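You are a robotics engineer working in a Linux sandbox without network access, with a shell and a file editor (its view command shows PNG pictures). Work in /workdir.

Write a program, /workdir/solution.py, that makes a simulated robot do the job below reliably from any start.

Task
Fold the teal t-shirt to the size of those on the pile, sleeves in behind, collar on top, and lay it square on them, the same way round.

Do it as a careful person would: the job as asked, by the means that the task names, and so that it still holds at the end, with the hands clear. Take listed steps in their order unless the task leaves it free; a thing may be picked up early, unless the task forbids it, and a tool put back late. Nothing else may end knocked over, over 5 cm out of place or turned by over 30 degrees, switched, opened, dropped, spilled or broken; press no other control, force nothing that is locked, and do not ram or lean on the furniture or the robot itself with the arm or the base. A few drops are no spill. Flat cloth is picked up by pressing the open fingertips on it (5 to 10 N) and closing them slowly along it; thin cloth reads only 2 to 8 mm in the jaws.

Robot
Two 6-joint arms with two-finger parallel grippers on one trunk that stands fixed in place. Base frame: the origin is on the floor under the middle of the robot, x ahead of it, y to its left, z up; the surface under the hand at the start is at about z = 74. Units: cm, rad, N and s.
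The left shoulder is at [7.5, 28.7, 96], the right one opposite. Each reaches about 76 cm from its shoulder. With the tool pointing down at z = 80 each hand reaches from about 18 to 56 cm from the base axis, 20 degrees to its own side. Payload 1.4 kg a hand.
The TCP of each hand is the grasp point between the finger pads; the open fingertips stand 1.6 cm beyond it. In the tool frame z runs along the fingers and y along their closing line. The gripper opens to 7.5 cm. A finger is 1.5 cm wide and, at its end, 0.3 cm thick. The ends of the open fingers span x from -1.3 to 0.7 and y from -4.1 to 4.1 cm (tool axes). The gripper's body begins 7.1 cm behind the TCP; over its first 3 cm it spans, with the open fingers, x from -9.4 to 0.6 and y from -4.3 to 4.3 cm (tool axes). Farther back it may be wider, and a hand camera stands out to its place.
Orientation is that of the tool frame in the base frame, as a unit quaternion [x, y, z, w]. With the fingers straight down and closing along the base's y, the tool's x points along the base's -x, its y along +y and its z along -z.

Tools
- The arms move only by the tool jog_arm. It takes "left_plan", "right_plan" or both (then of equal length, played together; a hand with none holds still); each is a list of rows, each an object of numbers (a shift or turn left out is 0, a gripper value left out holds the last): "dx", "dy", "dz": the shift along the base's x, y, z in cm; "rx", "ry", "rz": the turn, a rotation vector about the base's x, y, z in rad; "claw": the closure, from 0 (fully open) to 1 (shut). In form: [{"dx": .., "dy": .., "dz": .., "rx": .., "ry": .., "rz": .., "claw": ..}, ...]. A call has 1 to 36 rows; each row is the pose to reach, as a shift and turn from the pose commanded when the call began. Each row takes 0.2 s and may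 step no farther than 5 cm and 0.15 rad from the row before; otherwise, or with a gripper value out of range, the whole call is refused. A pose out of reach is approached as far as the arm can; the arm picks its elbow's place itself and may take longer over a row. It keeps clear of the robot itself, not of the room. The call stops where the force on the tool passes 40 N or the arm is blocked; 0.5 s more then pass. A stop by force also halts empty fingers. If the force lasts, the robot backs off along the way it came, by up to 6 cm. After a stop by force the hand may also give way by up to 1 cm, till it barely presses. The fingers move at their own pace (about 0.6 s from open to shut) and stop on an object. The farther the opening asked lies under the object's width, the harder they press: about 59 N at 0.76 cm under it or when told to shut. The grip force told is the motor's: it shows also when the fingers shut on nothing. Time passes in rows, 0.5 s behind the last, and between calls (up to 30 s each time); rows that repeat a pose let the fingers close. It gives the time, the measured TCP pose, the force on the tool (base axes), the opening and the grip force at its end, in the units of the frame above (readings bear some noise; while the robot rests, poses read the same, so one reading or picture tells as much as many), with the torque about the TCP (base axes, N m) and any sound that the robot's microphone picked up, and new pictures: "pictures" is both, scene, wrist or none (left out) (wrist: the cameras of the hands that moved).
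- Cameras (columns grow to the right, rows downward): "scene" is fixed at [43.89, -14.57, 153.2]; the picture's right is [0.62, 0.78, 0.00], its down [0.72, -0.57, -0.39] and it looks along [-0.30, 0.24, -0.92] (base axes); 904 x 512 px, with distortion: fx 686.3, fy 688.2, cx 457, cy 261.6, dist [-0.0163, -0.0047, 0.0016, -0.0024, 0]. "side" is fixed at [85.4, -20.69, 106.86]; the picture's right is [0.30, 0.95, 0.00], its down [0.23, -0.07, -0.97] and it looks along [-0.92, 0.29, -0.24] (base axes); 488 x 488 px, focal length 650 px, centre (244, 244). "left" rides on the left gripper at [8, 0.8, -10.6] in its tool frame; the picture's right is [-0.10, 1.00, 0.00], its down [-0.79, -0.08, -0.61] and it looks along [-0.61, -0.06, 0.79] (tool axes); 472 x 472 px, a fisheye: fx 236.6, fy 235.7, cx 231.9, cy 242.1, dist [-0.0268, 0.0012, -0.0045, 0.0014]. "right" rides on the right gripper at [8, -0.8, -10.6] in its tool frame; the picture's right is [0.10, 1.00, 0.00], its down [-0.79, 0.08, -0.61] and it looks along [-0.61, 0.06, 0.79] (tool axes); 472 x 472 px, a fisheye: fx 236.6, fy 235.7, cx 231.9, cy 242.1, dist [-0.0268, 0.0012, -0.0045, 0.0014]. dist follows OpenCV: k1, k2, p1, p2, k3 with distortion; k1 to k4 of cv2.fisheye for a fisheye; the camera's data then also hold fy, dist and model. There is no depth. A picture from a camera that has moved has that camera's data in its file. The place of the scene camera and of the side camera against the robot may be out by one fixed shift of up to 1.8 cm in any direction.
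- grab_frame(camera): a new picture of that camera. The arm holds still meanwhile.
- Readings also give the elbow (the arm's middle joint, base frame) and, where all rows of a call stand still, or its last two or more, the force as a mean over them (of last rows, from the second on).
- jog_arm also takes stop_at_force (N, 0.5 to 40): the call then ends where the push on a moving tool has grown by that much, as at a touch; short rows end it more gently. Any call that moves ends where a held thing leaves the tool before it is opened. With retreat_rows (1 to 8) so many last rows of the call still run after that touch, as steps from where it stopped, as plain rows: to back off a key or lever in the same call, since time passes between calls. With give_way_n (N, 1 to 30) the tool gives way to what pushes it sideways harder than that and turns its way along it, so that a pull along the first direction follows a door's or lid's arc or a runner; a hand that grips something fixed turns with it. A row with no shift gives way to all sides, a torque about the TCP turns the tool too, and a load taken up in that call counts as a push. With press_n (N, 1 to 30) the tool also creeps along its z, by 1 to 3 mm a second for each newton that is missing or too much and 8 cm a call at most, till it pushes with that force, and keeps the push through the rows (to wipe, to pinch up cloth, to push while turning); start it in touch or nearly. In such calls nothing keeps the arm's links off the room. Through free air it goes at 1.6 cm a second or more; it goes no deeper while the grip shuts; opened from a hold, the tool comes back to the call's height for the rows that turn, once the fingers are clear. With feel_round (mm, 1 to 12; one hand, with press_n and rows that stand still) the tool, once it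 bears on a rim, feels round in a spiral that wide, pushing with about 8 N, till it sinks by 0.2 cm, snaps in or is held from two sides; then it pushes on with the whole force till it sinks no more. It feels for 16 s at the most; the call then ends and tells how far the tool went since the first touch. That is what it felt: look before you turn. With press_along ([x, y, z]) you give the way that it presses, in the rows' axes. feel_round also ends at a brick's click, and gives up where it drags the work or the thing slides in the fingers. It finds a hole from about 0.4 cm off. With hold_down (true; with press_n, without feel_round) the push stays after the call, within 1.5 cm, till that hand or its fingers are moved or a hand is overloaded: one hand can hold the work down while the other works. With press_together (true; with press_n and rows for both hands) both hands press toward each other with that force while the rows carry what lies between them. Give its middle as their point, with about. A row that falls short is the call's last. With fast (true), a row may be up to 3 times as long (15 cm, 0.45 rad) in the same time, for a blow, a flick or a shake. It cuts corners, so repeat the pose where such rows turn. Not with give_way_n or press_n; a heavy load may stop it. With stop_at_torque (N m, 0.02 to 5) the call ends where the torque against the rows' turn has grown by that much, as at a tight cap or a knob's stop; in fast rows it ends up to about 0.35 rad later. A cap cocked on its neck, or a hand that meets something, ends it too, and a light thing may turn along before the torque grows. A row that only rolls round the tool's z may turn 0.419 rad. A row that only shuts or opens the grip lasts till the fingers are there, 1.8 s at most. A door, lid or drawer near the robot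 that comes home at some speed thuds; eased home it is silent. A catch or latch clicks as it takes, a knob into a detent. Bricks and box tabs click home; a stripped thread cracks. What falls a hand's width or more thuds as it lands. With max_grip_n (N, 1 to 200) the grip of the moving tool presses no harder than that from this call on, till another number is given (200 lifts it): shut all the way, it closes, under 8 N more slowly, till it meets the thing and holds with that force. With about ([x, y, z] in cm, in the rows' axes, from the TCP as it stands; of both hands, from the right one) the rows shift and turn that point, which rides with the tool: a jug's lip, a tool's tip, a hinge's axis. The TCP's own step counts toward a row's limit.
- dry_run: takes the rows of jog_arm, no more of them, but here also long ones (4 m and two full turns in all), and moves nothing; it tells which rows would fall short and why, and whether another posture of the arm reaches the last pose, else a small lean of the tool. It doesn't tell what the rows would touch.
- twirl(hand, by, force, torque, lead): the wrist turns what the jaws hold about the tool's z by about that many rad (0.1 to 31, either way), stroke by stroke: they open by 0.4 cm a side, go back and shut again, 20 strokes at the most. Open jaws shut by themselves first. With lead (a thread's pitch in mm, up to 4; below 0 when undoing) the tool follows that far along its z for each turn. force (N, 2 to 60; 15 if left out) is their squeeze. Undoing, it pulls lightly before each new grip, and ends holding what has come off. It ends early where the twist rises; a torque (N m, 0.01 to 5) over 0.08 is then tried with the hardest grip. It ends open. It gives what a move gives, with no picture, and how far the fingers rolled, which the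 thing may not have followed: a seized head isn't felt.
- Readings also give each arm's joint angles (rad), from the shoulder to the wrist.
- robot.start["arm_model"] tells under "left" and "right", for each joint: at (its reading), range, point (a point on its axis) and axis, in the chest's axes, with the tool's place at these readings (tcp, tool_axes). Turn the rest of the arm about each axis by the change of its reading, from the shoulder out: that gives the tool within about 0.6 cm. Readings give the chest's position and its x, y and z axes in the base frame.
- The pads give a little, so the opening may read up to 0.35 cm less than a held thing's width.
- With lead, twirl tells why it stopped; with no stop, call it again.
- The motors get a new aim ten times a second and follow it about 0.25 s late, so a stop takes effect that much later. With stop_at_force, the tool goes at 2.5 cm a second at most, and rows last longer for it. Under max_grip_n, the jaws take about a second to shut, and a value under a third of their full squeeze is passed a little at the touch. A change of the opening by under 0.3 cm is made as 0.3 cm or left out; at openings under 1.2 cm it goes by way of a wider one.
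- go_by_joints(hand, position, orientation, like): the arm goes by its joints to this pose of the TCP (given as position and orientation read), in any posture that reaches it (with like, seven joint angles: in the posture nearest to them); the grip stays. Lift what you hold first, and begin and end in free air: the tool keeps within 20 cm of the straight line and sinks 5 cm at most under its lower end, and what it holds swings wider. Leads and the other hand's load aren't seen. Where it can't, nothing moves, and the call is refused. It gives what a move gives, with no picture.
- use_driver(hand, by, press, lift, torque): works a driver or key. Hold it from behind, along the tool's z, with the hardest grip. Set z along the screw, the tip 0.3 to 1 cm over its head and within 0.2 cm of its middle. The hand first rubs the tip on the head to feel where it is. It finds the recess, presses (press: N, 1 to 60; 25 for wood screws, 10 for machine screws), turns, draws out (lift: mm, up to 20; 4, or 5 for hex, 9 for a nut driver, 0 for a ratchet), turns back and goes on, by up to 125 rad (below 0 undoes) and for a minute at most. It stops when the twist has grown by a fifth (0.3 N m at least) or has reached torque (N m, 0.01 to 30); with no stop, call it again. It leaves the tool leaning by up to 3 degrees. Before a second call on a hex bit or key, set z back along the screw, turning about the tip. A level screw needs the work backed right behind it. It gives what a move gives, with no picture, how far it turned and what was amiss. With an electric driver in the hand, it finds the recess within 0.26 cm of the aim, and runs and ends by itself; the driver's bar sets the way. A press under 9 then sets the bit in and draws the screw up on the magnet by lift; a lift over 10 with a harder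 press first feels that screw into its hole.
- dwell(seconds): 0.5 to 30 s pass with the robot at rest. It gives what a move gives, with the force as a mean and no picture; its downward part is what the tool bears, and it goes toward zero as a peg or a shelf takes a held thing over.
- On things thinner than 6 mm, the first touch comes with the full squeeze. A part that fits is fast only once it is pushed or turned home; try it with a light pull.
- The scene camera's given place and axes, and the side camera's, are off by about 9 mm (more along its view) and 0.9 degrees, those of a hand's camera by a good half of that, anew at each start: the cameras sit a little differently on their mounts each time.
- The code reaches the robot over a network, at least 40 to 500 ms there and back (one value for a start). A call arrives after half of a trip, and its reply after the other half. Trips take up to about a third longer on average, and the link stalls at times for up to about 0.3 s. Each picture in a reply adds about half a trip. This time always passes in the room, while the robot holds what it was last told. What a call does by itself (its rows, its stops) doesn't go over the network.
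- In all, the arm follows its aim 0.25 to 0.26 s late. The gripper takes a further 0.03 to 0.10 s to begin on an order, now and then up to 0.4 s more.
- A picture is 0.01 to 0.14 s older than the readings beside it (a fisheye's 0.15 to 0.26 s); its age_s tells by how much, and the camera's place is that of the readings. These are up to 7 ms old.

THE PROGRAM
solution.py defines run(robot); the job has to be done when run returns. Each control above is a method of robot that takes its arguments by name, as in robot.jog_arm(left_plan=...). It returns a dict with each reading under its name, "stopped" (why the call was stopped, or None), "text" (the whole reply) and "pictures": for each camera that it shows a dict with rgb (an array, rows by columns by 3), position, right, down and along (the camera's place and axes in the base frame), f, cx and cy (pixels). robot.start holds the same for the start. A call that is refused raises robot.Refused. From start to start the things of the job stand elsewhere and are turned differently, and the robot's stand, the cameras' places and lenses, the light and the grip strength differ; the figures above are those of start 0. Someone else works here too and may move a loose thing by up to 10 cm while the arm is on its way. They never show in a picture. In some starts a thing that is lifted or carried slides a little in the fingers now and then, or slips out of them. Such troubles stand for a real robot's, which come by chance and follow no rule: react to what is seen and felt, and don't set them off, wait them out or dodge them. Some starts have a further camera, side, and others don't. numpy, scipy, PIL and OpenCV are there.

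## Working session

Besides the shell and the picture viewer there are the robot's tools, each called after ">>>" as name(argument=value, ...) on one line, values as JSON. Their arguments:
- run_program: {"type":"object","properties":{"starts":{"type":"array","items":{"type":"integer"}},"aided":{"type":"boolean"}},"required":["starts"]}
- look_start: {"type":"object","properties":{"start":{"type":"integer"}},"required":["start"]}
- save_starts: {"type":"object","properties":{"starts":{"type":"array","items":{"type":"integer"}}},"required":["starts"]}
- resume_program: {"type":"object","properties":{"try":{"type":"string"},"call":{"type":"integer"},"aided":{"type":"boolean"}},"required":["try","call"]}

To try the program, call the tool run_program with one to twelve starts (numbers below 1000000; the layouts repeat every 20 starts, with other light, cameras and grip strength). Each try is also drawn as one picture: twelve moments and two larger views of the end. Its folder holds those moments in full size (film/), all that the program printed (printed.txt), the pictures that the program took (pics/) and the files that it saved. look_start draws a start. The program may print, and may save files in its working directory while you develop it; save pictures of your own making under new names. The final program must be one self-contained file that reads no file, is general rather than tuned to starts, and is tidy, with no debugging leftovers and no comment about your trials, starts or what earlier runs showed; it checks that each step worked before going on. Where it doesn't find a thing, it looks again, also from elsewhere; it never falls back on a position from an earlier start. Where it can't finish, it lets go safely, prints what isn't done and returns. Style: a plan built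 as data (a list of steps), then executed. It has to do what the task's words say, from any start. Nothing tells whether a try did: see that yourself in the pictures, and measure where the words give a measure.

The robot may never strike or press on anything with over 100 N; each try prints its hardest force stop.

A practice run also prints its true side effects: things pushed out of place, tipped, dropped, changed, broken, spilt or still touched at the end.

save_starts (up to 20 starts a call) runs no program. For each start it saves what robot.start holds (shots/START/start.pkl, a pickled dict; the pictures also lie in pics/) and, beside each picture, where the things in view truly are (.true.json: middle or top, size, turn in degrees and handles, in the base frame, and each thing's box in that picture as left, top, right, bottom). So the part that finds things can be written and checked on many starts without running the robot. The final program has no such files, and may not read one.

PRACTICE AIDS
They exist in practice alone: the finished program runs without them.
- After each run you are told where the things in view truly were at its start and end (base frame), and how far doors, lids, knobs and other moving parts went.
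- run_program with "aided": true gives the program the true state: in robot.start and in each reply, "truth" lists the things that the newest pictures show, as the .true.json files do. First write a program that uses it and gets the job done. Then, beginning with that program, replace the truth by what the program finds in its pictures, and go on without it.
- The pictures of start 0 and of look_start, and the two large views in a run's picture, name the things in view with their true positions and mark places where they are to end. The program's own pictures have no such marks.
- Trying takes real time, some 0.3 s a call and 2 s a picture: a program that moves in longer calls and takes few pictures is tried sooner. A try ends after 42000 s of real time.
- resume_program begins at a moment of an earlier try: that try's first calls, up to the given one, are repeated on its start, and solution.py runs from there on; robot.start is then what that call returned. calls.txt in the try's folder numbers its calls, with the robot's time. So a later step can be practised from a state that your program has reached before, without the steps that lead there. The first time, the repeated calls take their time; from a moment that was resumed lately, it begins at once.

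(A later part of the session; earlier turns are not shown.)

```bash
cd /workdir; ls; ls src dev; wc -l src/*.py; cat src/a_head.py
```

```text
__pycache__
dev
old
pics
runs
shots
solution.py
src
start0
view
dev:
build.sh
cl.py
cm.pkl
cm.py
cm_data.py
cm_fit.pkl
cm_fit.py
collect.py
ct.py
ct2.py
ct3.py
e1.py
e2.py
e3.py
e4.py
e5.py
e6.py
e7.py
e8.py
ed.py
fake.py
final.py
fit1.py
fit2.py
fit3.py
fit4.py
fit5.py
geo.py
harness.py
hd.py
hm.py
hp.py
kin.py
lg.sh
lib.py
ln.py
load.py
looks.py
manh.py
maps.py
mh.py
mh2.py
mh3.py
mh4.py
mont.py
notes.py
o1.py
o2.py
op.py
ov.py
p1.py
p10.py
p11.py
p12.py
p13.py
p14.py
p15.py
p2.py
p3.py
p4.py
p5.py
p6.py
p7.py
p8.py
p9.py
pr.py
probe.py
probe2.py
q1.py
q2.py
q3.py
q4.py
q5.py
q6.py
q7.py
q8.py
q9.py
r1.py
replan.py
res.py
rp2.py
seq.py
sl.py
spy.py
sq.py
t1.py
t10.py
t2.py
t3.py
t4.py
t5.py
t6.py
t7.py
t8.py
t9.py
tc.py
tile.py
tr.py
tt.py
u1.py
u2.py
u3.py
u4.py
u5.py
u6.py
v1.py
v10.py
v11.py
v12.py
v2.py
v3.py
v4.py
v5.py
v6.py
v7.py
v8.py
v9.py
variants.py
w1.py
w2.py
w3.py
w4.py
w5.py
x1.py
x2.py
x3.py
x4.py
x5.py
x6.py
y1.py
y2.py
y3.py
zp.py
zq.py
zr.py
zs.py
zt.py
zw.py

src:
a_head.py
b_view.py
c_arm.py
d_shape.py
e_job.py
   61 src/a_head.py
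  149 src/b_view.py
  277 src/c_arm.py
  128 src/d_shape.py
  601 src/e_job.py
 1216 total
"""Fold the teal t-shirt and lay it on the pile.

Lengths are in cm in the robot's base frame, angles in degrees unless noted.
"""
import re
from contextlib import suppress
from functools import partial
from typing import Callable, NamedTuple

import cv2
import numpy as np
from scipy.optimize import least_squares
from scipy.spatial import cKDTree
from scipy.spatial.transform import Rotation

HANDS = ("left", "right")
TABLE = 74.0                # height of the table top
OPEN = 7.5                  # widest opening of a gripper
TIP = 1.6                   # the fingertips stand this far beyond the TCP


class Trouble(Exception):
    """A step did not work."""


class PastMending(Trouble):
    """A step did not work, and another try cannot put that right."""


class OutOfReach(Trouble):
    """An arm cannot get there."""


def unit(vector):
    return np.asarray(vector, float) / np.linalg.norm(vector)


def at(xy, z):
    return np.array([xy[0], xy[1], z], float)


def bearing(vector):
    return float(np.degrees(np.arctan2(vector[1], vector[0])))


def wrap(angle):
    return (angle + 180) % 360 - 180


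def toward(angle):
    return np.array([np.cos(np.radians(angle)), np.sin(np.radians(angle))])


def turn_matrix(vector):
    return cv2.Rodrigues(np.asarray(vector, float))[0]


def turn_vector(matrix):
    return Rotation.from_matrix(matrix).as_rotvec()
```

```bash
cd /workdir; cat src/c_arm.py
```

```text
# ------------------------------------------------------------------ arms

class Goal(NamedTuple):
    """Where the point between the fingertips is to be, and what the hand does there."""
    tip: np.ndarray
    tool: np.ndarray
    opening: float
    force: np.ndarray = np.zeros(3)     # N, that the hand puts on what it touches

    def moved(self, shift, **changes):
        return self._replace(tip=self.tip + shift, **changes)


def pointing(yaw, lean=0.0, heading=None):
    """The tool's axes. At yaw 0 the fingers close along y; they lean out toward the heading."""
    hinge = at(toward((yaw if heading is None else heading) - 90), 0)
    return turn_matrix(np.radians(lean) * hinge) @ turn_matrix([0, 0, np.radians(yaw)]) @ np.diag([-1.0, 1, -1])


def between(first, second, part):
    turn = turn_matrix(part * turn_vector(second.tool @ first.tool.T))
    return Goal(first.tip + part * (second.tip - first.tip), turn @ first.tool,
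                second.opening, first.force + part * (second.force - first.force))


class Arm:
    """One arm: its kinematics, its joints' friction and what its camera tells of its readings' errors."""

    JOINTS = [0, 1, 3, 4, 5, 6]
    LAG_UP = np.array([0.005, 0.021, 0.014, 0.027, 0.019, 0.02])     # rad that a joint trails its aim
    LAG_DOWN = np.array([0.005, 0.030, 0.021, 0.027, 0.019, 0.02])
    STIFFNESS = np.array([8000, 8000, 8000, 1000, 1000, 1000])       # N cm / rad
    BENT = 1.05                                                      # rad; a straighter elbow is not accurate
    OFF_JOINTS = [0, 3, 4, 5]                                        # whose readings may be off
    ERROR_SPREAD = np.radians([0.4, 3.0, 1.5, 2.5, 0.5, 0.5])        # of these, and of the camera's tilt
    DROOP = 0.04                                                     # rad that the wrist gives under a level tool

    def __init__(self, name, start):
        self.name = name
        model = {key: np.array(value, float) for key, value in start["arm_model"][name].items()}
        chest, axes = np.array(start["chest position"], float), np.array(start["chest axes"], float)
        self.zero, self.limits = model["at"][self.JOINTS], model["range"][self.JOINTS] + [0.012, -0.012]
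        self.limits[2, 0] = 0.36                                     # never a straight elbow
        self.points = chest + model["point"][self.JOINTS] @ axes
        self.axes = np.array([unit(axis) for axis in model["axis"][self.JOINTS] @ axes])
        self.home = chest + model["tcp"] @ axes, Rotation.from_matrix((model["tool_axes"] @ axes).T).as_matrix()
        self.mounts, self.tilts, self.errors, self.zeroed = [], [], np.zeros(6), np.zeros((3, 6))
        self.ahead = self.solve(Goal(at(self.points[0] + [30, 0, 0], TABLE + 10), pointing(0), 0), self.zero)[0]
        self.zeroed = self.forward(self.ahead)[2]
        self.read(start)
        self.rest()

    def read(self, reply):
        self.tcp = np.array(reply[self.name + "_position"], float)
        self.tool = Rotation.from_quat(reply[self.name + "_orientation"]).as_matrix()
        self.opening = float(reply[self.name + "_grip_width"])
        self.force = np.array(reply[self.name + "_wrist_force"], float)
        self.joints = np.array(reply[self.name + "_joint angles"], float)[self.JOINTS]

    def rest(self):
        """Take it that the arm aims at where it stands."""
        self.aim, self.lag = (self.tcp, self.tool), np.zeros(6)
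        self.goal = Goal(*self.truly(self.joints)[:2], 0.0 if self.opening < 1 else self.opening)

    def miss(self):
        """How far the fingertips are from their goal."""
        return self.truly(self.joints)[0] - self.goal.tip

    def forward(self, joints):
        """The TCP, the tool's axes, and how both go with each joint."""
        turn, shift, points, axes = np.eye(3), np.zeros(3), [], []
        for point, axis, angle in zip(self.points, self.axes, joints - self.zero):
            points.append(turn @ point + shift)
            axes.append(turn @ axis)
            turn = turn @ turn_matrix(axis * angle)
            shift = points[-1] - turn @ point
        tcp = turn @ self.home[0] + shift
        return tcp, turn @ self.home[1], np.cross(axes, tcp - points).T, np.array(axes).T

    def truly(self, joints):
        """As forward, but for the fingertips and with the errors of the readings put right.

        The wrist's errors turn the tool; they also shift it, except where the arm points straight ahead.
        """
        tcp, tool, moves, turns = self.forward(joints)
        lean = tool[:2, 2] @ unit((tcp - self.points[0])[:2])
        tcp = tcp + (moves - self.zeroed)[:, 3:] @ self.errors[1:4] + moves[:, 3] * self.DROOP * lean
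        tool = turn_matrix(turns[:, self.OFF_JOINTS] @ self.errors[:4]) @ tool
        return tcp + TIP * tool[:, 2], tool, moves, turns

    def solve(self, goal, joints):
        """The joint readings at which the hand is truly at the goal, and by how many cm and degrees it misses."""
        low, high = self.limits[:, 0] + self.LAG_DOWN, self.limits[:, 1] - self.LAG_UP
        for _ in range(40):
            tip, tool, moves, turns = self.truly(joints)
            miss = np.r_[goal.tip - tip, 5 * turn_vector(goal.tool @ tool.T)]
            rates = np.vstack([moves, 5 * turns])
            step = np.linalg.solve(rates.T @ rates + 0.3 * np.eye(6), rates.T @ miss)
            rates[:, ((joints <= low) & (step < 0)) | ((joints >= high) & (step > 0))] = 0
            step = np.linalg.solve(rates.T @ rates + 0.3 * np.eye(6), rates.T @ miss)
            joints = np.clip(joints + step * min(1, 0.3 / (np.abs(step).max() + 1e-9)), low, high)
            if np.abs(step).max() < 3e-4:
                break
        return joints, np.linalg.norm(miss[:3]), np.degrees(np.linalg.norm(miss[3:]) / 5)

    def reachable(self, goal):
        joints, miss, twist = self.solve(goal, self.ahead)
        if miss > 0.2 or twist > 1.5 or joints[2] < 0.7 * self.BENT:
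            raise OutOfReach(f"the {self.name} hand cannot reach {np.round(goal.tip)}")
        return goal

    def upright(self, tip, yaw, opening, lean=0):
        """A goal with level fingertips, turned and leaning no more than it takes to reach the place."""
        out = bearing(tip - self.points[0])
        way = np.sign((out - yaw + 180) % 360 - 180)
        for more, turn in sorted(((more, turn) for more in range(0, 41 - lean, 4) for turn in range(0, 41, 10)),
                                 key=lambda pair: pair[0] + 0.8 * pair[1]):
            goal = Goal(tip, pointing(yaw + way * turn, lean + more), opening)
            joints, miss, twist = self.solve(goal, self.ahead)
            if miss < 0.2 and twist < 1.5 and joints[2] > self.BENT:
                return goal
        raise OutOfReach(f"the {self.name} hand cannot reach {np.round(tip)}")

    def leaning(self, tip, yaw, least=0, most=45, heading=None):
        """A goal for shut fingers, leaning (out from the shoulder) no more than it takes to reach the place."""
        out, joints = bearing(tip - self.points[0]) if heading is None else heading, self.ahead
        for lean in range(int(least), most + 1, 5):
            goal = Goal(tip, pointing(yaw, lean, out), 0.0)
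            joints, miss, twist = self.solve(goal, joints)
            if miss < 0.2 and twist < 1.5 and joints[2] > self.BENT - lean / 130:
                return goal
        raise OutOfReach(f"the {self.name} hand cannot reach {np.round(tip)}")

    def aims(self, goals):
        """The poses to command, so that the soft, sticking joints bring the hand through these goals.

        Also gives by how much the joints trail their aim at the end.
        """
        joints, moved, lag, result = self.joints, self.joints, self.lag, []
        for goal in goals:
            joints = self.solve(goal, joints)[0]
            going = np.abs(joints - moved) > 0.003
            lag = np.where(going, np.where(joints > moved, self.LAG_UP, -self.LAG_DOWN), lag)
            moved = np.where(going, joints, moved)
            press = goal.force @ self.forward(joints)[2] / self.STIFFNESS
            result.append((*self.forward(np.clip(joints + lag + press, *self.limits.T))[:2], goal.opening))
        return result, lag

    def plan(self, aims):
        """Aims as the rows of a call."""
        return [dict(zip(("dx", "dy", "dz", "rx", "ry", "rz", "claw"), map(float, (
            *(tcp - self.aim[0]), *turn_vector(tool @ self.aim[1].T), np.clip(1 - opening / OPEN, 0, 1)))))
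            for tcp, tool, opening in aims]

    def view(self, picture, strict=False):
        """The picture with its true pose; it also improves what is known of the arm's errors.

        If strict, gives None where the room's edges do not agree with the pose.
        """
        view = View(picture, self.tcp, self.tool, self.opening)
        mount = view.mount() if self.opening > 3 else None
        if mount is not None:
            self.mounts.append(mount)
        _, tool, _, turns = self.forward(self.joints)
        rates = np.c_[turns[:, self.OFF_JOINTS], tool[:, :2]]
        tilt, doubt = view.tilt(np.zeros(3), 3.5)
        if strict and len(self.tilts) > 1 and (np.abs(tilt - rates @ self.errors) > np.radians(1.6) + 2 * doubt).any():
            return None
        self.tilts.append((rates, tilt, doubt))
        design, seen, doubt = (np.concatenate(part) for part in zip(*self.tilts))
        doubt = np.radians(0.3) + 2 * doubt
        for tolerance in (99, 3, 1.5, 1.5):
            weight = doubt ** -2 / (1 + ((design @ self.errors - seen) / (tolerance * doubt)) ** 2)
            self.errors = np.linalg.solve((design.T * weight) @ design + np.diag(self.ERROR_SPREAD ** -2),
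                                          (design.T * weight) @ seen)
        mount = np.median(self.mounts, 0) if self.mounts else (view.place - view.tcp) @ view.tool
        tip, true_tool = self.truly(self.joints)[:2]
        shift = tip - TIP * true_tool[:, 2] - self.forward(self.joints)[0]
        view.put_right(shift, view.tilt(rates @ self.errors, 0.3)[0], mount)
        return view


class Hands:
    """Moves both arms along paths of goals."""

    def __init__(self, robot):
        self.robot = robot
        self.arms = {name: Arm(name, robot.start) for name in HANDS}

    def __getitem__(self, name):
        return self.arms[name]

    def in_steps(self, paths, last, step, turn):
        """The paths from these goals on, the hands in step, by about so many cm and rad at a time."""
        fine, last = {name: [] for name in paths}, dict(last)
        for goals in zip(*paths.values()):
            count = max(max(np.linalg.norm(goal.tip - last[name].tip) / step,
                            np.linalg.norm(turn_vector(goal.tool @ last[name].tool.T)) / turn, 1)
                        for name, goal in zip(paths, goals))
            count = int(np.ceil(count - 0.05))
            for name, goal in zip(paths, goals):
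                fine[name] += [between(last[name], goal, (i + 1) / count) for i in range(count)]
                last[name] = goal
        return fine

    def move(self, paths, step=3.5, wait=0):
        """Go through the goals of each path, by about `step` cm a row."""
        fine = self.in_steps(paths, {name: self[name].goal for name in paths}, step, 0.115)
        aims, lags = zip(*(self[name].aims(goals + goals[-1:] * wait) for name, goals in fine.items()))
        rows, short = [dict(zip(paths, row)) for row in zip(*aims)], 0
        while rows:
            rows = self.in_rows(rows)
            done, gap = self.jog(rows[:36])
            rows, short = rows[done:], short + (gap > 0)
            if gap > 3 or short > 5:
                raise OutOfReach("a move fell short")
        for (name, goals), lag in zip(paths.items(), lags):
            self[name].goal, self[name].lag = goals[-1], lag

    def in_rows(self, aims):
        """The rows of (TCP, tool, opening) for each hand, with no step longer than the robot takes."""
        last, rows = {name: self[name].aim for name in aims[0]}, []
        for row in aims:
            steps = {name: (tcp - last[name][0], turn_vector(tool @ last[name][1].T), opening)
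                     for name, (tcp, tool, opening) in row.items()}
            count = 1 + int(max(max(np.linalg.norm(shift) / 4.95, np.linalg.norm(turn) / 0.147)
                                for shift, turn, _ in steps.values()))
            for part in np.arange(1, count + 1) / count:
                rows.append({name: (last[name][0] + part * shift, turn_matrix(part * turn) @ last[name][1], opening)
                             for name, (shift, turn, opening) in steps.items()})
            last = row
        return rows

    def jog(self, rows):
        """One call. Gives how many rows it took, and by how many cm the last of them fell short."""
        plans = {name + "_plan": self[name].plan([row[name] for row in rows]) for name in rows[0]}
        try:
            reply = self.robot.jog_arm(**plans)
        except self.robot.Refused as refusal:
            raise Trouble(f"a move was refused: {refusal}") from refusal
        short = [(int(row), float(gap) + 0.01)
                 for row, gap in re.findall(r"\(row (\d+):.*?short by ([\d.]+) cm", reply["text"])]
        short and note("short", text=[line for line in reply["text"].splitlines() if "approached" in line])
        for name, arm in self.arms.items():
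            arm.read(reply)
            if name in rows[0]:
                arm.aim = rows[-1][name][:2]
                if short or reply["stopped"]:
                    arm.rest()
        if reply["stopped"]:
            raise Trouble(f"a move was stopped: {reply['stopped']}")
        return max(short, default=(len(rows), 0))

    def can_do(self, paths):
        """Whether the arms can go through these goals without meeting each other or the body."""
        fine = self.in_steps(paths, {name: goals[0] for name, goals in paths.items()}, 6.5, 0.4)
        aims = {name: self[name].aims(goals)[0] for name, goals in fine.items()}
        for first in range(0, min(map(len, aims.values())), 36):
            text = self.robot.dry_run(**{name + "_plan": self[name].plan(aims[name][first:first + 36])
                                         for name in paths})["text"]
            note("dry", text=text[:400])
            if "fall short" in text:
                return False
        return True

    def view(self, name):
        """A picture of that hand's camera, taken when the wrist has come to rest."""
        for strict in (True, True, False):
            view = self[name].view(self.robot.grab_frame(camera=name)["pictures"][name], strict)
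            if view:
                return view
            note("retake")
            reply = self.robot.dwell(seconds=0.5)
            for arm in self.arms.values():
                arm.read(reply)
```

```bash
cd /workdir; sed -n 1,330p src/e_job.py
```

```text
# ------------------------------------------------------------------ the job

UP = np.array([0, 0, 1.0])
SIDES = {"left": -1, "right": 1}    # on which side of the shirt each hand holds it
PILE_TOP = TABLE + 4.2
PRESS = 7.0                         # N on the fingertips while they pinch
NOTHING = 0.07                      # fingers shut farther than this hold no cloth
TOLERANCE = 2.5                     # of the folded shirt's size and edges against the pile's

LEFT_PARKED = Goal(np.array([33.0, 36, 93]), pointing(-30, 5), OPEN)
SHIRT_VIEWS = [Goal(np.array([30.0, -3, 101]), pointing(5, 22), OPEN),
               Goal(np.array([36.0, -7, 99]), pointing(22, 22), OPEN),
               Goal(np.array([36.0, -14, 99]), pointing(0, 22), OPEN)]
FOLDED_VIEWS = [Goal(np.array([32.0, -1, 99]), pointing(5, 13), OPEN),
                Goal(np.array([28.0, -8, 101]), pointing(0, 10), OPEN)] + SHIRT_VIEWS
PILE_VIEWS = [Goal(np.array([34.0, -37, 99]), pointing(0, 15), OPEN),
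              Goal(np.array([38.0, -30, 100]), pointing(-10, 22), OPEN),
              Goal(np.array([30.0, -44, 100]), pointing(0, 14), OPEN),
              Goal(np.array([30.0, -22, 100]), pointing(0, 14), OPEN)]

# Coming down on the cloth: height, share of the press.
DESCENT = [(2.5, 0), (1.5, 0), (0.8, 0), (0.3, 0), (-0.1, 0), (-0.1, 0.33), (-0.1, 0.67), (-0.1, 1)]
# Letting go, so that the held end falls over forward: how far on, height.
BRUSH = [(0.5, 0), (1.2, 0), (2.0, 0.2), (3.5, 0.8), (2.5, 9)]
# Laying the shirt out, for the near hem corner and the near shoulder: ahead of the near edge's place, height, lean.
LAYING = {"left": [(18.8, 24, 25), (26.8, 39.5, 50), (26.8, 39.5, 50), (24.8, 31, 40), (6.8, 16.5, 10),
                   (-3.6, 5.4, 0), (-0.45, 3.9, 0), (1.7, 1.8, 0)],
          "right": [(21.1, 23, 25), (29.1, 38.5, 50), (29.1, 38.5, 50), (27.1, 28, 40), (9.1, 11.5, 10),
                    (3.1, 3, 0), (2.4, 2, 0), (2.1, 1.6, 0)]}
FAR_FOLD = {"left": 19.8, "right": 18.4}    # how far from the near edge the hem and the sleeve are folded over
# Bringing the shoulders over: short of their place, height, share of the turning over, share of the last pose.
OVER = [(24, 17, 0.35, 0), (16.2, 17, 0.57, 0), (7.5, 10, 0.8, 0.2), (2.9, 5, 0.92, 0.8), (0, 2.8, 1, 1)]
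LAND_LEAN = {"left": 20, "right": -13}
LAND = {"left": (2.6, 0.9), "right": (1.9, 1.0)}    # of the shoulders: beyond the hem, away from the robot
DRIFT, FOLLOW = 0.0, 0.7
HOLD = {"left": (1.7, 2.4), "right": (1.9, 2.3)}    # where it is carried: in from the hem's end and its side
# Ways to carry it, the best first: how much farther in the left hand pinches; how the hands point as they
# lay it down (heading of the left, lean of the right); yaw and lean of each hand as it pinches.
CARRY_WAYS = [(*change, *landing, *hands) for change in ((0, 0), (1.2, 0), (0, 2.5))
              for landing in ((-38, 48), (-55, 32)) for hands in (
    ((-160, 28), (-15, 24)), ((-160, 18), (-15, 24)), ((-170, 20), (-10, 28)), ((-145, 20), (-25, 28)))]
CAMERA_CLEAR = (34.5, 38), (22, 48)     # at these x, a hand that leans farther meets the body with its camera
# Letting go on the pile: forward, outward, height.
SLIP_OUT = [(0.6, 2.2, 0), (0.9, 3.2, 0), (1.2, 4.2, 0.5), (1.2, 4.5, 9)]
SLIP_OPEN = 3.5
AHEAD, ASIDE, ROLL = 0.3, -0.3, {'left': 0, 'right': 5}
GATHERED, TENSION, TWIST = 0.75, 4.5, 0.18
LANDING = [(0.95, 0.97, 1), (0.68, 0.83, 1), (0.38, 0.62, 0.6), (0.18, 0.43, 0.3), (0.1, 0.2, 0.1)]
BACK, RELEASE, NEAREST_HUNG = 2, 2.6, 19.5
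SHOULDER, SQUARE_OVER = np.array([1.0, 0.7]), 2.2
PUSH_HEIGHT, PUSH_LEANS = 0.9, [(4,), (15,)]


def require(condition, fault, kind=Trouble):
    if not condition:
        raise kind(fault)


def above(frame):
    """A station from which to look down on a folded shirt."""
    return Goal(at(np.clip(frame.origin - [5, 0], [28, -46], [40, -10]), 100), pointing(0, 14), OPEN)


def glide(start, end, part):
    """A frame on the arc from one frame to the other."""
    turn, chord = end.angle - start.angle, end.origin - start.origin
    way = np.linalg.norm(chord) * toward(bearing(chord) + (part - 1) * turn / 2)
    return Frame(start.origin + part * way, start.angle + part * turn)


def arch(start, end, rise):
    """Goals from one place over to the other, as high as the cloth in the hand allows."""
    return [between(start, end, part).moved(UP * rise * (1 - abs(2 * part - 1) ** 1.5))
            for part in np.linspace(0, 1, 9)[1:]]


def brushed(path, way, opening=3.5):
    """The path, and then goals that open the fingers and brush the held end over, along the way."""
    return path + [path[-1].moved(at(far * way, high), opening=opening) for far, high in BRUSH]


def crossed(arm, tip, yaw, turned=0.0, more=0.0):
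    """A goal for a hand that holds one of two corners side by side: the hands lean past each other.

    The more the corners have turned from lying along x to lying along y, the less that is needed.
    """
    out = (tip - arm.points[0])[:2]
    if arm.name == "left":
        least = more + np.interp(np.linalg.norm(out), [30, 58], [30, 48 - 10 * turned])
        return arm.leaning(tip, yaw, least, 70, min(bearing(out), -65 - 1.1 * more))
    return arm.leaning(tip, yaw, more + 28 * (1 - turned), 60, 78 + turned * (bearing(out) - 78))


class Job:
    """What is known of the scene, and the steps of the work with their checks."""

    def __init__(self, robot):
        self.hands = Hands(robot)
        for name in HANDS:
            if name in robot.start["pictures"]:
                self.hands[name].view(robot.start["pictures"][name])
        self.room = -np.inf, np.inf     # from which x to which x the table is clear
        self.seen = None                # the last map: its colours, and what of it was in sight
        self.shirt = None               # the shirt's outline
        self.pile = self.size = None    # a frame from the pile's middle toward its collar; its length and width
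        self.hem = None                 # a frame from the middle of the hem, before it was covered; its width
        self.home = None                # that frame before the pile was slid
        self.beneath = None             # that frame in the shirt's, once the shirt hides the pile

    # -------------------------------------------------------------- looking

    def survey(self, what, find, height, stations):
        """Look from one station after another till the whole thing is in sight."""
        colours, seen = np.zeros(MAP_XY.shape[:2] + (3,), np.uint8), np.zeros(MAP_XY.shape[:2], bool)
        found = None
        for station in stations:
            self.hands.move({"left": [LEFT_PARKED], "right": [station]}, step=4.5, wait=1)
            new, sight = self.hands.view("right").from_above(height)
            kept = seen & (bool(found) | ~sight)
            colours, seen = np.where(kept[..., None], colours, new), kept | sight
            found = find(colours, seen)
            if found and found.hidden < 0.01:
                break
        require(found and found.hidden < 0.1, f"the {what} is not in sight")
        self.seen = colours, seen
        return found

    def look_at_shirt(self, height, stations):
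        self.shirt = self.survey("shirt", partial(find_shirt, farthest=self.room[1]), height, stations)

    def look_at_pile(self):
        stations = ([above(self.pile)] if self.pile else []) + PILE_VIEWS
        if self.beneath:
            self.look_at_shirt(PILE_TOP + 0.9, stations)
            box = self.shirt.box(self.pile.angle)[0]
            self.pile = Frame(box.point(*self.beneath.origin), box.angle + self.beneath.angle)
        else:
            outline = self.survey("pile", find_pile, PILE_TOP - 1.2, stations)
            box, *size = outline.box(bearing(outline.centre - print_on(outline, self.seen[0])))
            self.pile, self.size = Frame(box.point(0.6, -0.15), box.angle - 1.3), np.array(size) + [1.2, 0.8]
        note("pile", pile=self.pile, size=self.size)

    def shirt_frame(self):
        """A frame along the shirt's folded near edge, from the collar toward the hem, and the outline in it."""
        s, t = Frame(self.shirt.centre, 90).local(self.shirt.points).T
        edge = fit_line(self.shirt.points[(s > s.min() + 7) & (s < s.max() - 4) & (t < 0)], 90)
        frame = Frame(edge.point(edge.local(self.shirt.points)[:, 0].min(), 0), edge.angle)
        return frame, frame.local(self.shirt.points)

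    def collar_end(self):
        """A frame from the foot of the halved shirt's print, and places across it where the chest ends too soon."""
        box = self.shirt.box(90)[0]
        frame = Frame(box.point(box.local(self.shirt.print)[:, 0].min(), 0), box.angle)
        s, t = frame.local(self.shirt.points).T
        places = np.linspace(-7, 7, 8)
        ends = np.array([s[np.abs(t - place) < 0.8].max(initial=0) for place in places])
        note("collar", ends=ends)
        return frame, places[ends < 13.6]

    # -------------------------------------------------------------- handling

    def first_possible(self, plan, choices, pinching=True):
        """The paths of the first choice that the arms can follow."""
        for choice in choices:
            try:
                paths = plan(*choice)
            except OutOfReach:
                note("unreachable", choice=choice)
                continue
            if self.hands.can_do({name: [path[0].moved(6 * UP), path[0]._replace(force=-PRESS * UP)] * pinching + path
                                  for name, path in paths.items()}):
                note("chosen", choice=choice)
                return paths
        raise OutOfReach("the arms cannot get there together")

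    def aim_at(self, grips, height):
        """Look at these places on the shirt from close above. Gives the shift that puts each hand right."""
        self.hands.move({name: [goal.moved(6 * UP)] for name, goal in grips.items()}, step=4.5, wait=1)
        shifts = {}
        for name, goal in grips.items():
            slip, doubt = slip_of(self.hands.view(name), self.shirt, goal.tip, height)
            note("slip", name=name, slip=slip, doubt=doubt, goal=goal)
            require(doubt < 0.55 and np.linalg.norm(slip[:2]) < 3.5, "the shirt is not where it was seen")
            shifts[name] = at(-slip, 0)
        return shifts

    def pinch(self, grips):
        """Come down from close above till the open fingertips press on the cloth, and shut them."""
        self.hands.move({name: [goal.moved(z * UP, force=-part * PRESS * UP) for z, part in DESCENT]
                         for name, goal in grips.items()}, step=2.0)
        for _ in range(4):
            light = [name for name in grips if self.hands[name].force[2] < PRESS]
            if light:
                self.hands.move({name: [self.hands[name].goal.moved(-0.4 * UP)] for name in light})
        self.hands.move({name: [self.hands[name].goal._replace(opening=0.0)] for name in grips}, wait=1)
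        note("held", widths={name: self.hands[name].opening for name in grips})
        require(all(self.hands[name].opening > NOTHING for name in grips), "the fingers shut on nothing")

    def let_go(self, paths):
        """Open the fingers, and only then follow the paths.

        The hands first stop pulling against each other: if one let go sooner, the other would drag the cloth.
        """
        goals = {name: self.hands[name].goal for name in paths}
        if len(goals) > 1:
            line = at(unit((goals["left"].tip - goals["right"].tip)[:2]), 0)
            gaps = [self.hands[name].miss() @ line for name in HANDS]
            ease = max(gaps[1] - gaps[0], 0) / 2
            goals = {name: goal.moved(SIDES[name] * ease * line, force=0 * UP) for name, goal in goals.items()}
        self.hands.move({name: [goal, goal, goal._replace(opening=paths[name][0].opening)]
                         for name, goal in goals.items()}, wait=1)
        self.hands.move(paths, step=3)

    def handle(self, paths, height, legs, steer=None):
        """Pinch the cloth at the first goal of each path, follow it in legs of (goals, cm a row), and let go.

        Before the last leg, `steer` may give a shift for the rest of the way.
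        If the cloth slips or a hand is stopped, what is still held is laid down: where it was, or,
        in the last leg, where it was to go.
        """
        shifts = self.aim_at({name: path[0] for name, path in paths.items()}, height)
        paths = {name: [goal.moved(shifts[name]) for goal in path] for name, path in paths.items()}
        self.pinch({name: path[0] for name, path in paths.items()})
        done = 1
        for number, (count, step) in enumerate(legs, 1):
            if steer and number == len(legs):
                shift = steer()
                paths = {name: [goal.moved(shift) for goal in path] for name, path in paths.items()}
            try:
                self.hands.move({name: path[done:done + count] for name, path in paths.items()}, step)
            except Trouble:
                self.hands.move({name: path[done + count - 1:] if number == len(legs) else
                                 path[done - 1:0:-1] + [path[0].moved(2 * UP, opening=0.0)]
                                 for name, path in paths.items()})
                raise
            done += count
        self.let_go({name: path[done:] for name, path in paths.items()})

    def clear_hands(self):
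        """Open the hands where they are, and lift them."""
        goals = {name: self.hands[name].goal for name in HANDS}
        goals = {name: goal._replace(opening=max(goal.opening, 3.5), force=0 * UP) for name, goal in goals.items()}
        with suppress(Trouble):
            self.hands.move({name: [goal, goal, goal.moved(UP * max(TABLE + 15 - goal.tip[2], 0))]
                             for name, goal in goals.items()})

    def push_pile(self, end):
        """Push the pile's side with the flat of the right hand's fingers, till its frame is there."""
        arm, start, turn = self.hands["right"], self.pile, end.angle - self.pile.angle
        along, across = Frame(start.origin, start.angle + turn / 2).local(end.origin)
        side, half = -np.sign(across), self.size[1] / 2
        s = np.clip(side * (half * along / across + 90 * np.radians(turn) / abs(across)), -6.2, 6.2)

        def goal(lean, part, gap, z):
            frame = glide(start, end, part)
            tip, out = at(frame.point(s, side * (half + 0.6 + gap)), TABLE + z), frame.angle - 90 * side
            for forward in np.radians(np.arange(0, 41, 2)):
                tool = turn_matrix(forward * at(frame.axes()[1], 0)) @ pointing(out, lean, out + 180)
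                opening = 0.8 / max(np.sin(forward), 0.8 / OPEN)    # both fingers have to stay low
                with suppress(OutOfReach):
                    return arm.reachable(Goal(tip + UP * np.sin(forward) * opening / 2, tool, opening))
            raise OutOfReach("the right hand cannot reach the pile's side")

        stages = [(0, 3, 10), (0, 3, 1.9), (0, 1.5, 1.4)]
        stages += [(part, 0, PUSH_HEIGHT) for part in np.linspace(0, 1, 2 + int(abs(across) / 3))]
        stages += [(1, 2.5, 1.8), (1, 3, 11)]
        path = self.first_possible(lambda lean: {"right": [goal(lean, *stage) for stage in stages]},
                                   PUSH_LEANS, pinching=False)["right"]
        self.home = self.home or start
        note("push", start=start, end=end, s=s, openings=[goal.opening for goal in path])
        self.hands.move({"right": path[:2]}, step=4)
        self.hands.move({"right": path[2:]}, step=1.5)
        self.pile = end

    def slide_pile(self, misfit):
        """Push the pile sideways along arcs, as long as that makes the misfit of its frame much less."""
        for _ in range(3):
            self.look_at_pile()
            origin, angle = self.pile
            ends = [(abs(far) + 0.2 * abs(turn) + 0.3 * abs(drift),
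                     Frame(origin + far * toward(angle + turn / 2 + 90 + drift), angle + turn))
                    for far in range(-28, 29) for drift in range(-10, 11, 5) for turn in range(-60, 61, 4)
                    if abs(far) > 1 and abs(9.5 * np.tan(np.radians(drift)) + 90 * np.radians(turn) / abs(far)) < 9]
            end = min(ends, key=lambda end: end[0] + 8 * misfit(end[1]))[1]
            note("handy", now=self.pile, bad=misfit(self.pile), end=end, then=misfit(end))
            if misfit(self.pile) < misfit(end) + 1.5:
                return
            self.push_pile(end)
        self.look_at_pile()

    # -------------------------------------------------------------- the steps and their checks

    def find_things(self):
        self.look_at_pile()
        self.look_at_shirt(TABLE + 1, SHIRT_VIEWS)
        self.room = free_depth(*self.seen, self.shirt)
        self.hands.view("left")

    def check_found(self):
        require(self.pile and self.shirt, "the shirt or the pile is not in sight")

    def lay_out(self):
        """Lift the shirt by its near shoulder and hem corner; lay it flat, with the near side folded in."""
        first, second = max(self.shirt.hull_sides(), key=lambda side: np.linalg.norm(side[1] - side[0]))
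        on_fold = np.abs(Frame(first, bearing(second - first)).local(self.shirt.points)[:, 1]) < 0.8
        fold = fit_line(self.shirt.points[on_fold], 90)
        local = fold.local(self.shirt.points)
        hem = corner(local[local[:, 0] > local[:, 0].max() - 8], 1, 1)
        require(np.ptp(local[:, 0]) > 36 and hem[1] < 21, "the shirt's near hem corner does not show")
        grips = {"left": (hem - [2.3, 0.6], fold.angle - 185, 4.5),
                 "right": ((local[:, 0].min() + 1.3, 2.3), fold.angle + 2, 5.0)}

        near = np.clip(min(28, self.room[1] - 35), max(26.7, self.room[0] + 3.7), 32)
        pile_side = max(self.pile.point(s * self.size[0] / 2, -self.size[1] / 2)[1] for s in (-1, 1))
        shoulder = np.clip(pile_side + 5.5, -14, -10.5)
        note("place", near=near, shoulder=shoulder, room=self.room)
        paths = {}
        for name, y, way in (("left", shoulder + 38.3, toward(0)), ("right", shoulder, 0.7 * toward(180))):
            spot, yaw, opening = grips[name]
            grip = self.hands[name].upright(at(fold.point(*spot), TABLE + 0.2), yaw, opening)
            paths[name] = brushed([grip, grip.moved(7 * UP, opening=0.0)] + [
                Goal(np.array([near + x, y, TABLE + z]), pointing(90 * SIDES[name], lean, 0), 0.0)
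                for x, z, lean in LAYING[name]], way)
        self.handle(paths, TABLE + 1, [(4, 4.5), (5, 3.5)])

    def check_laid_out(self):
        self.look_at_shirt(TABLE + 0.5, SHIRT_VIEWS)
        s, t = self.shirt_frame()[1].T
        note("laid", length=s.max(), width=t[s > 26].max(initial=0), sleeve=t[s < 24].max(), area=self.shirt.area)
        require(38 < s.max() < 48 and 22 < t[s > 26].max() < 32 and self.shirt.area > 950, "the shirt is not flat")
```

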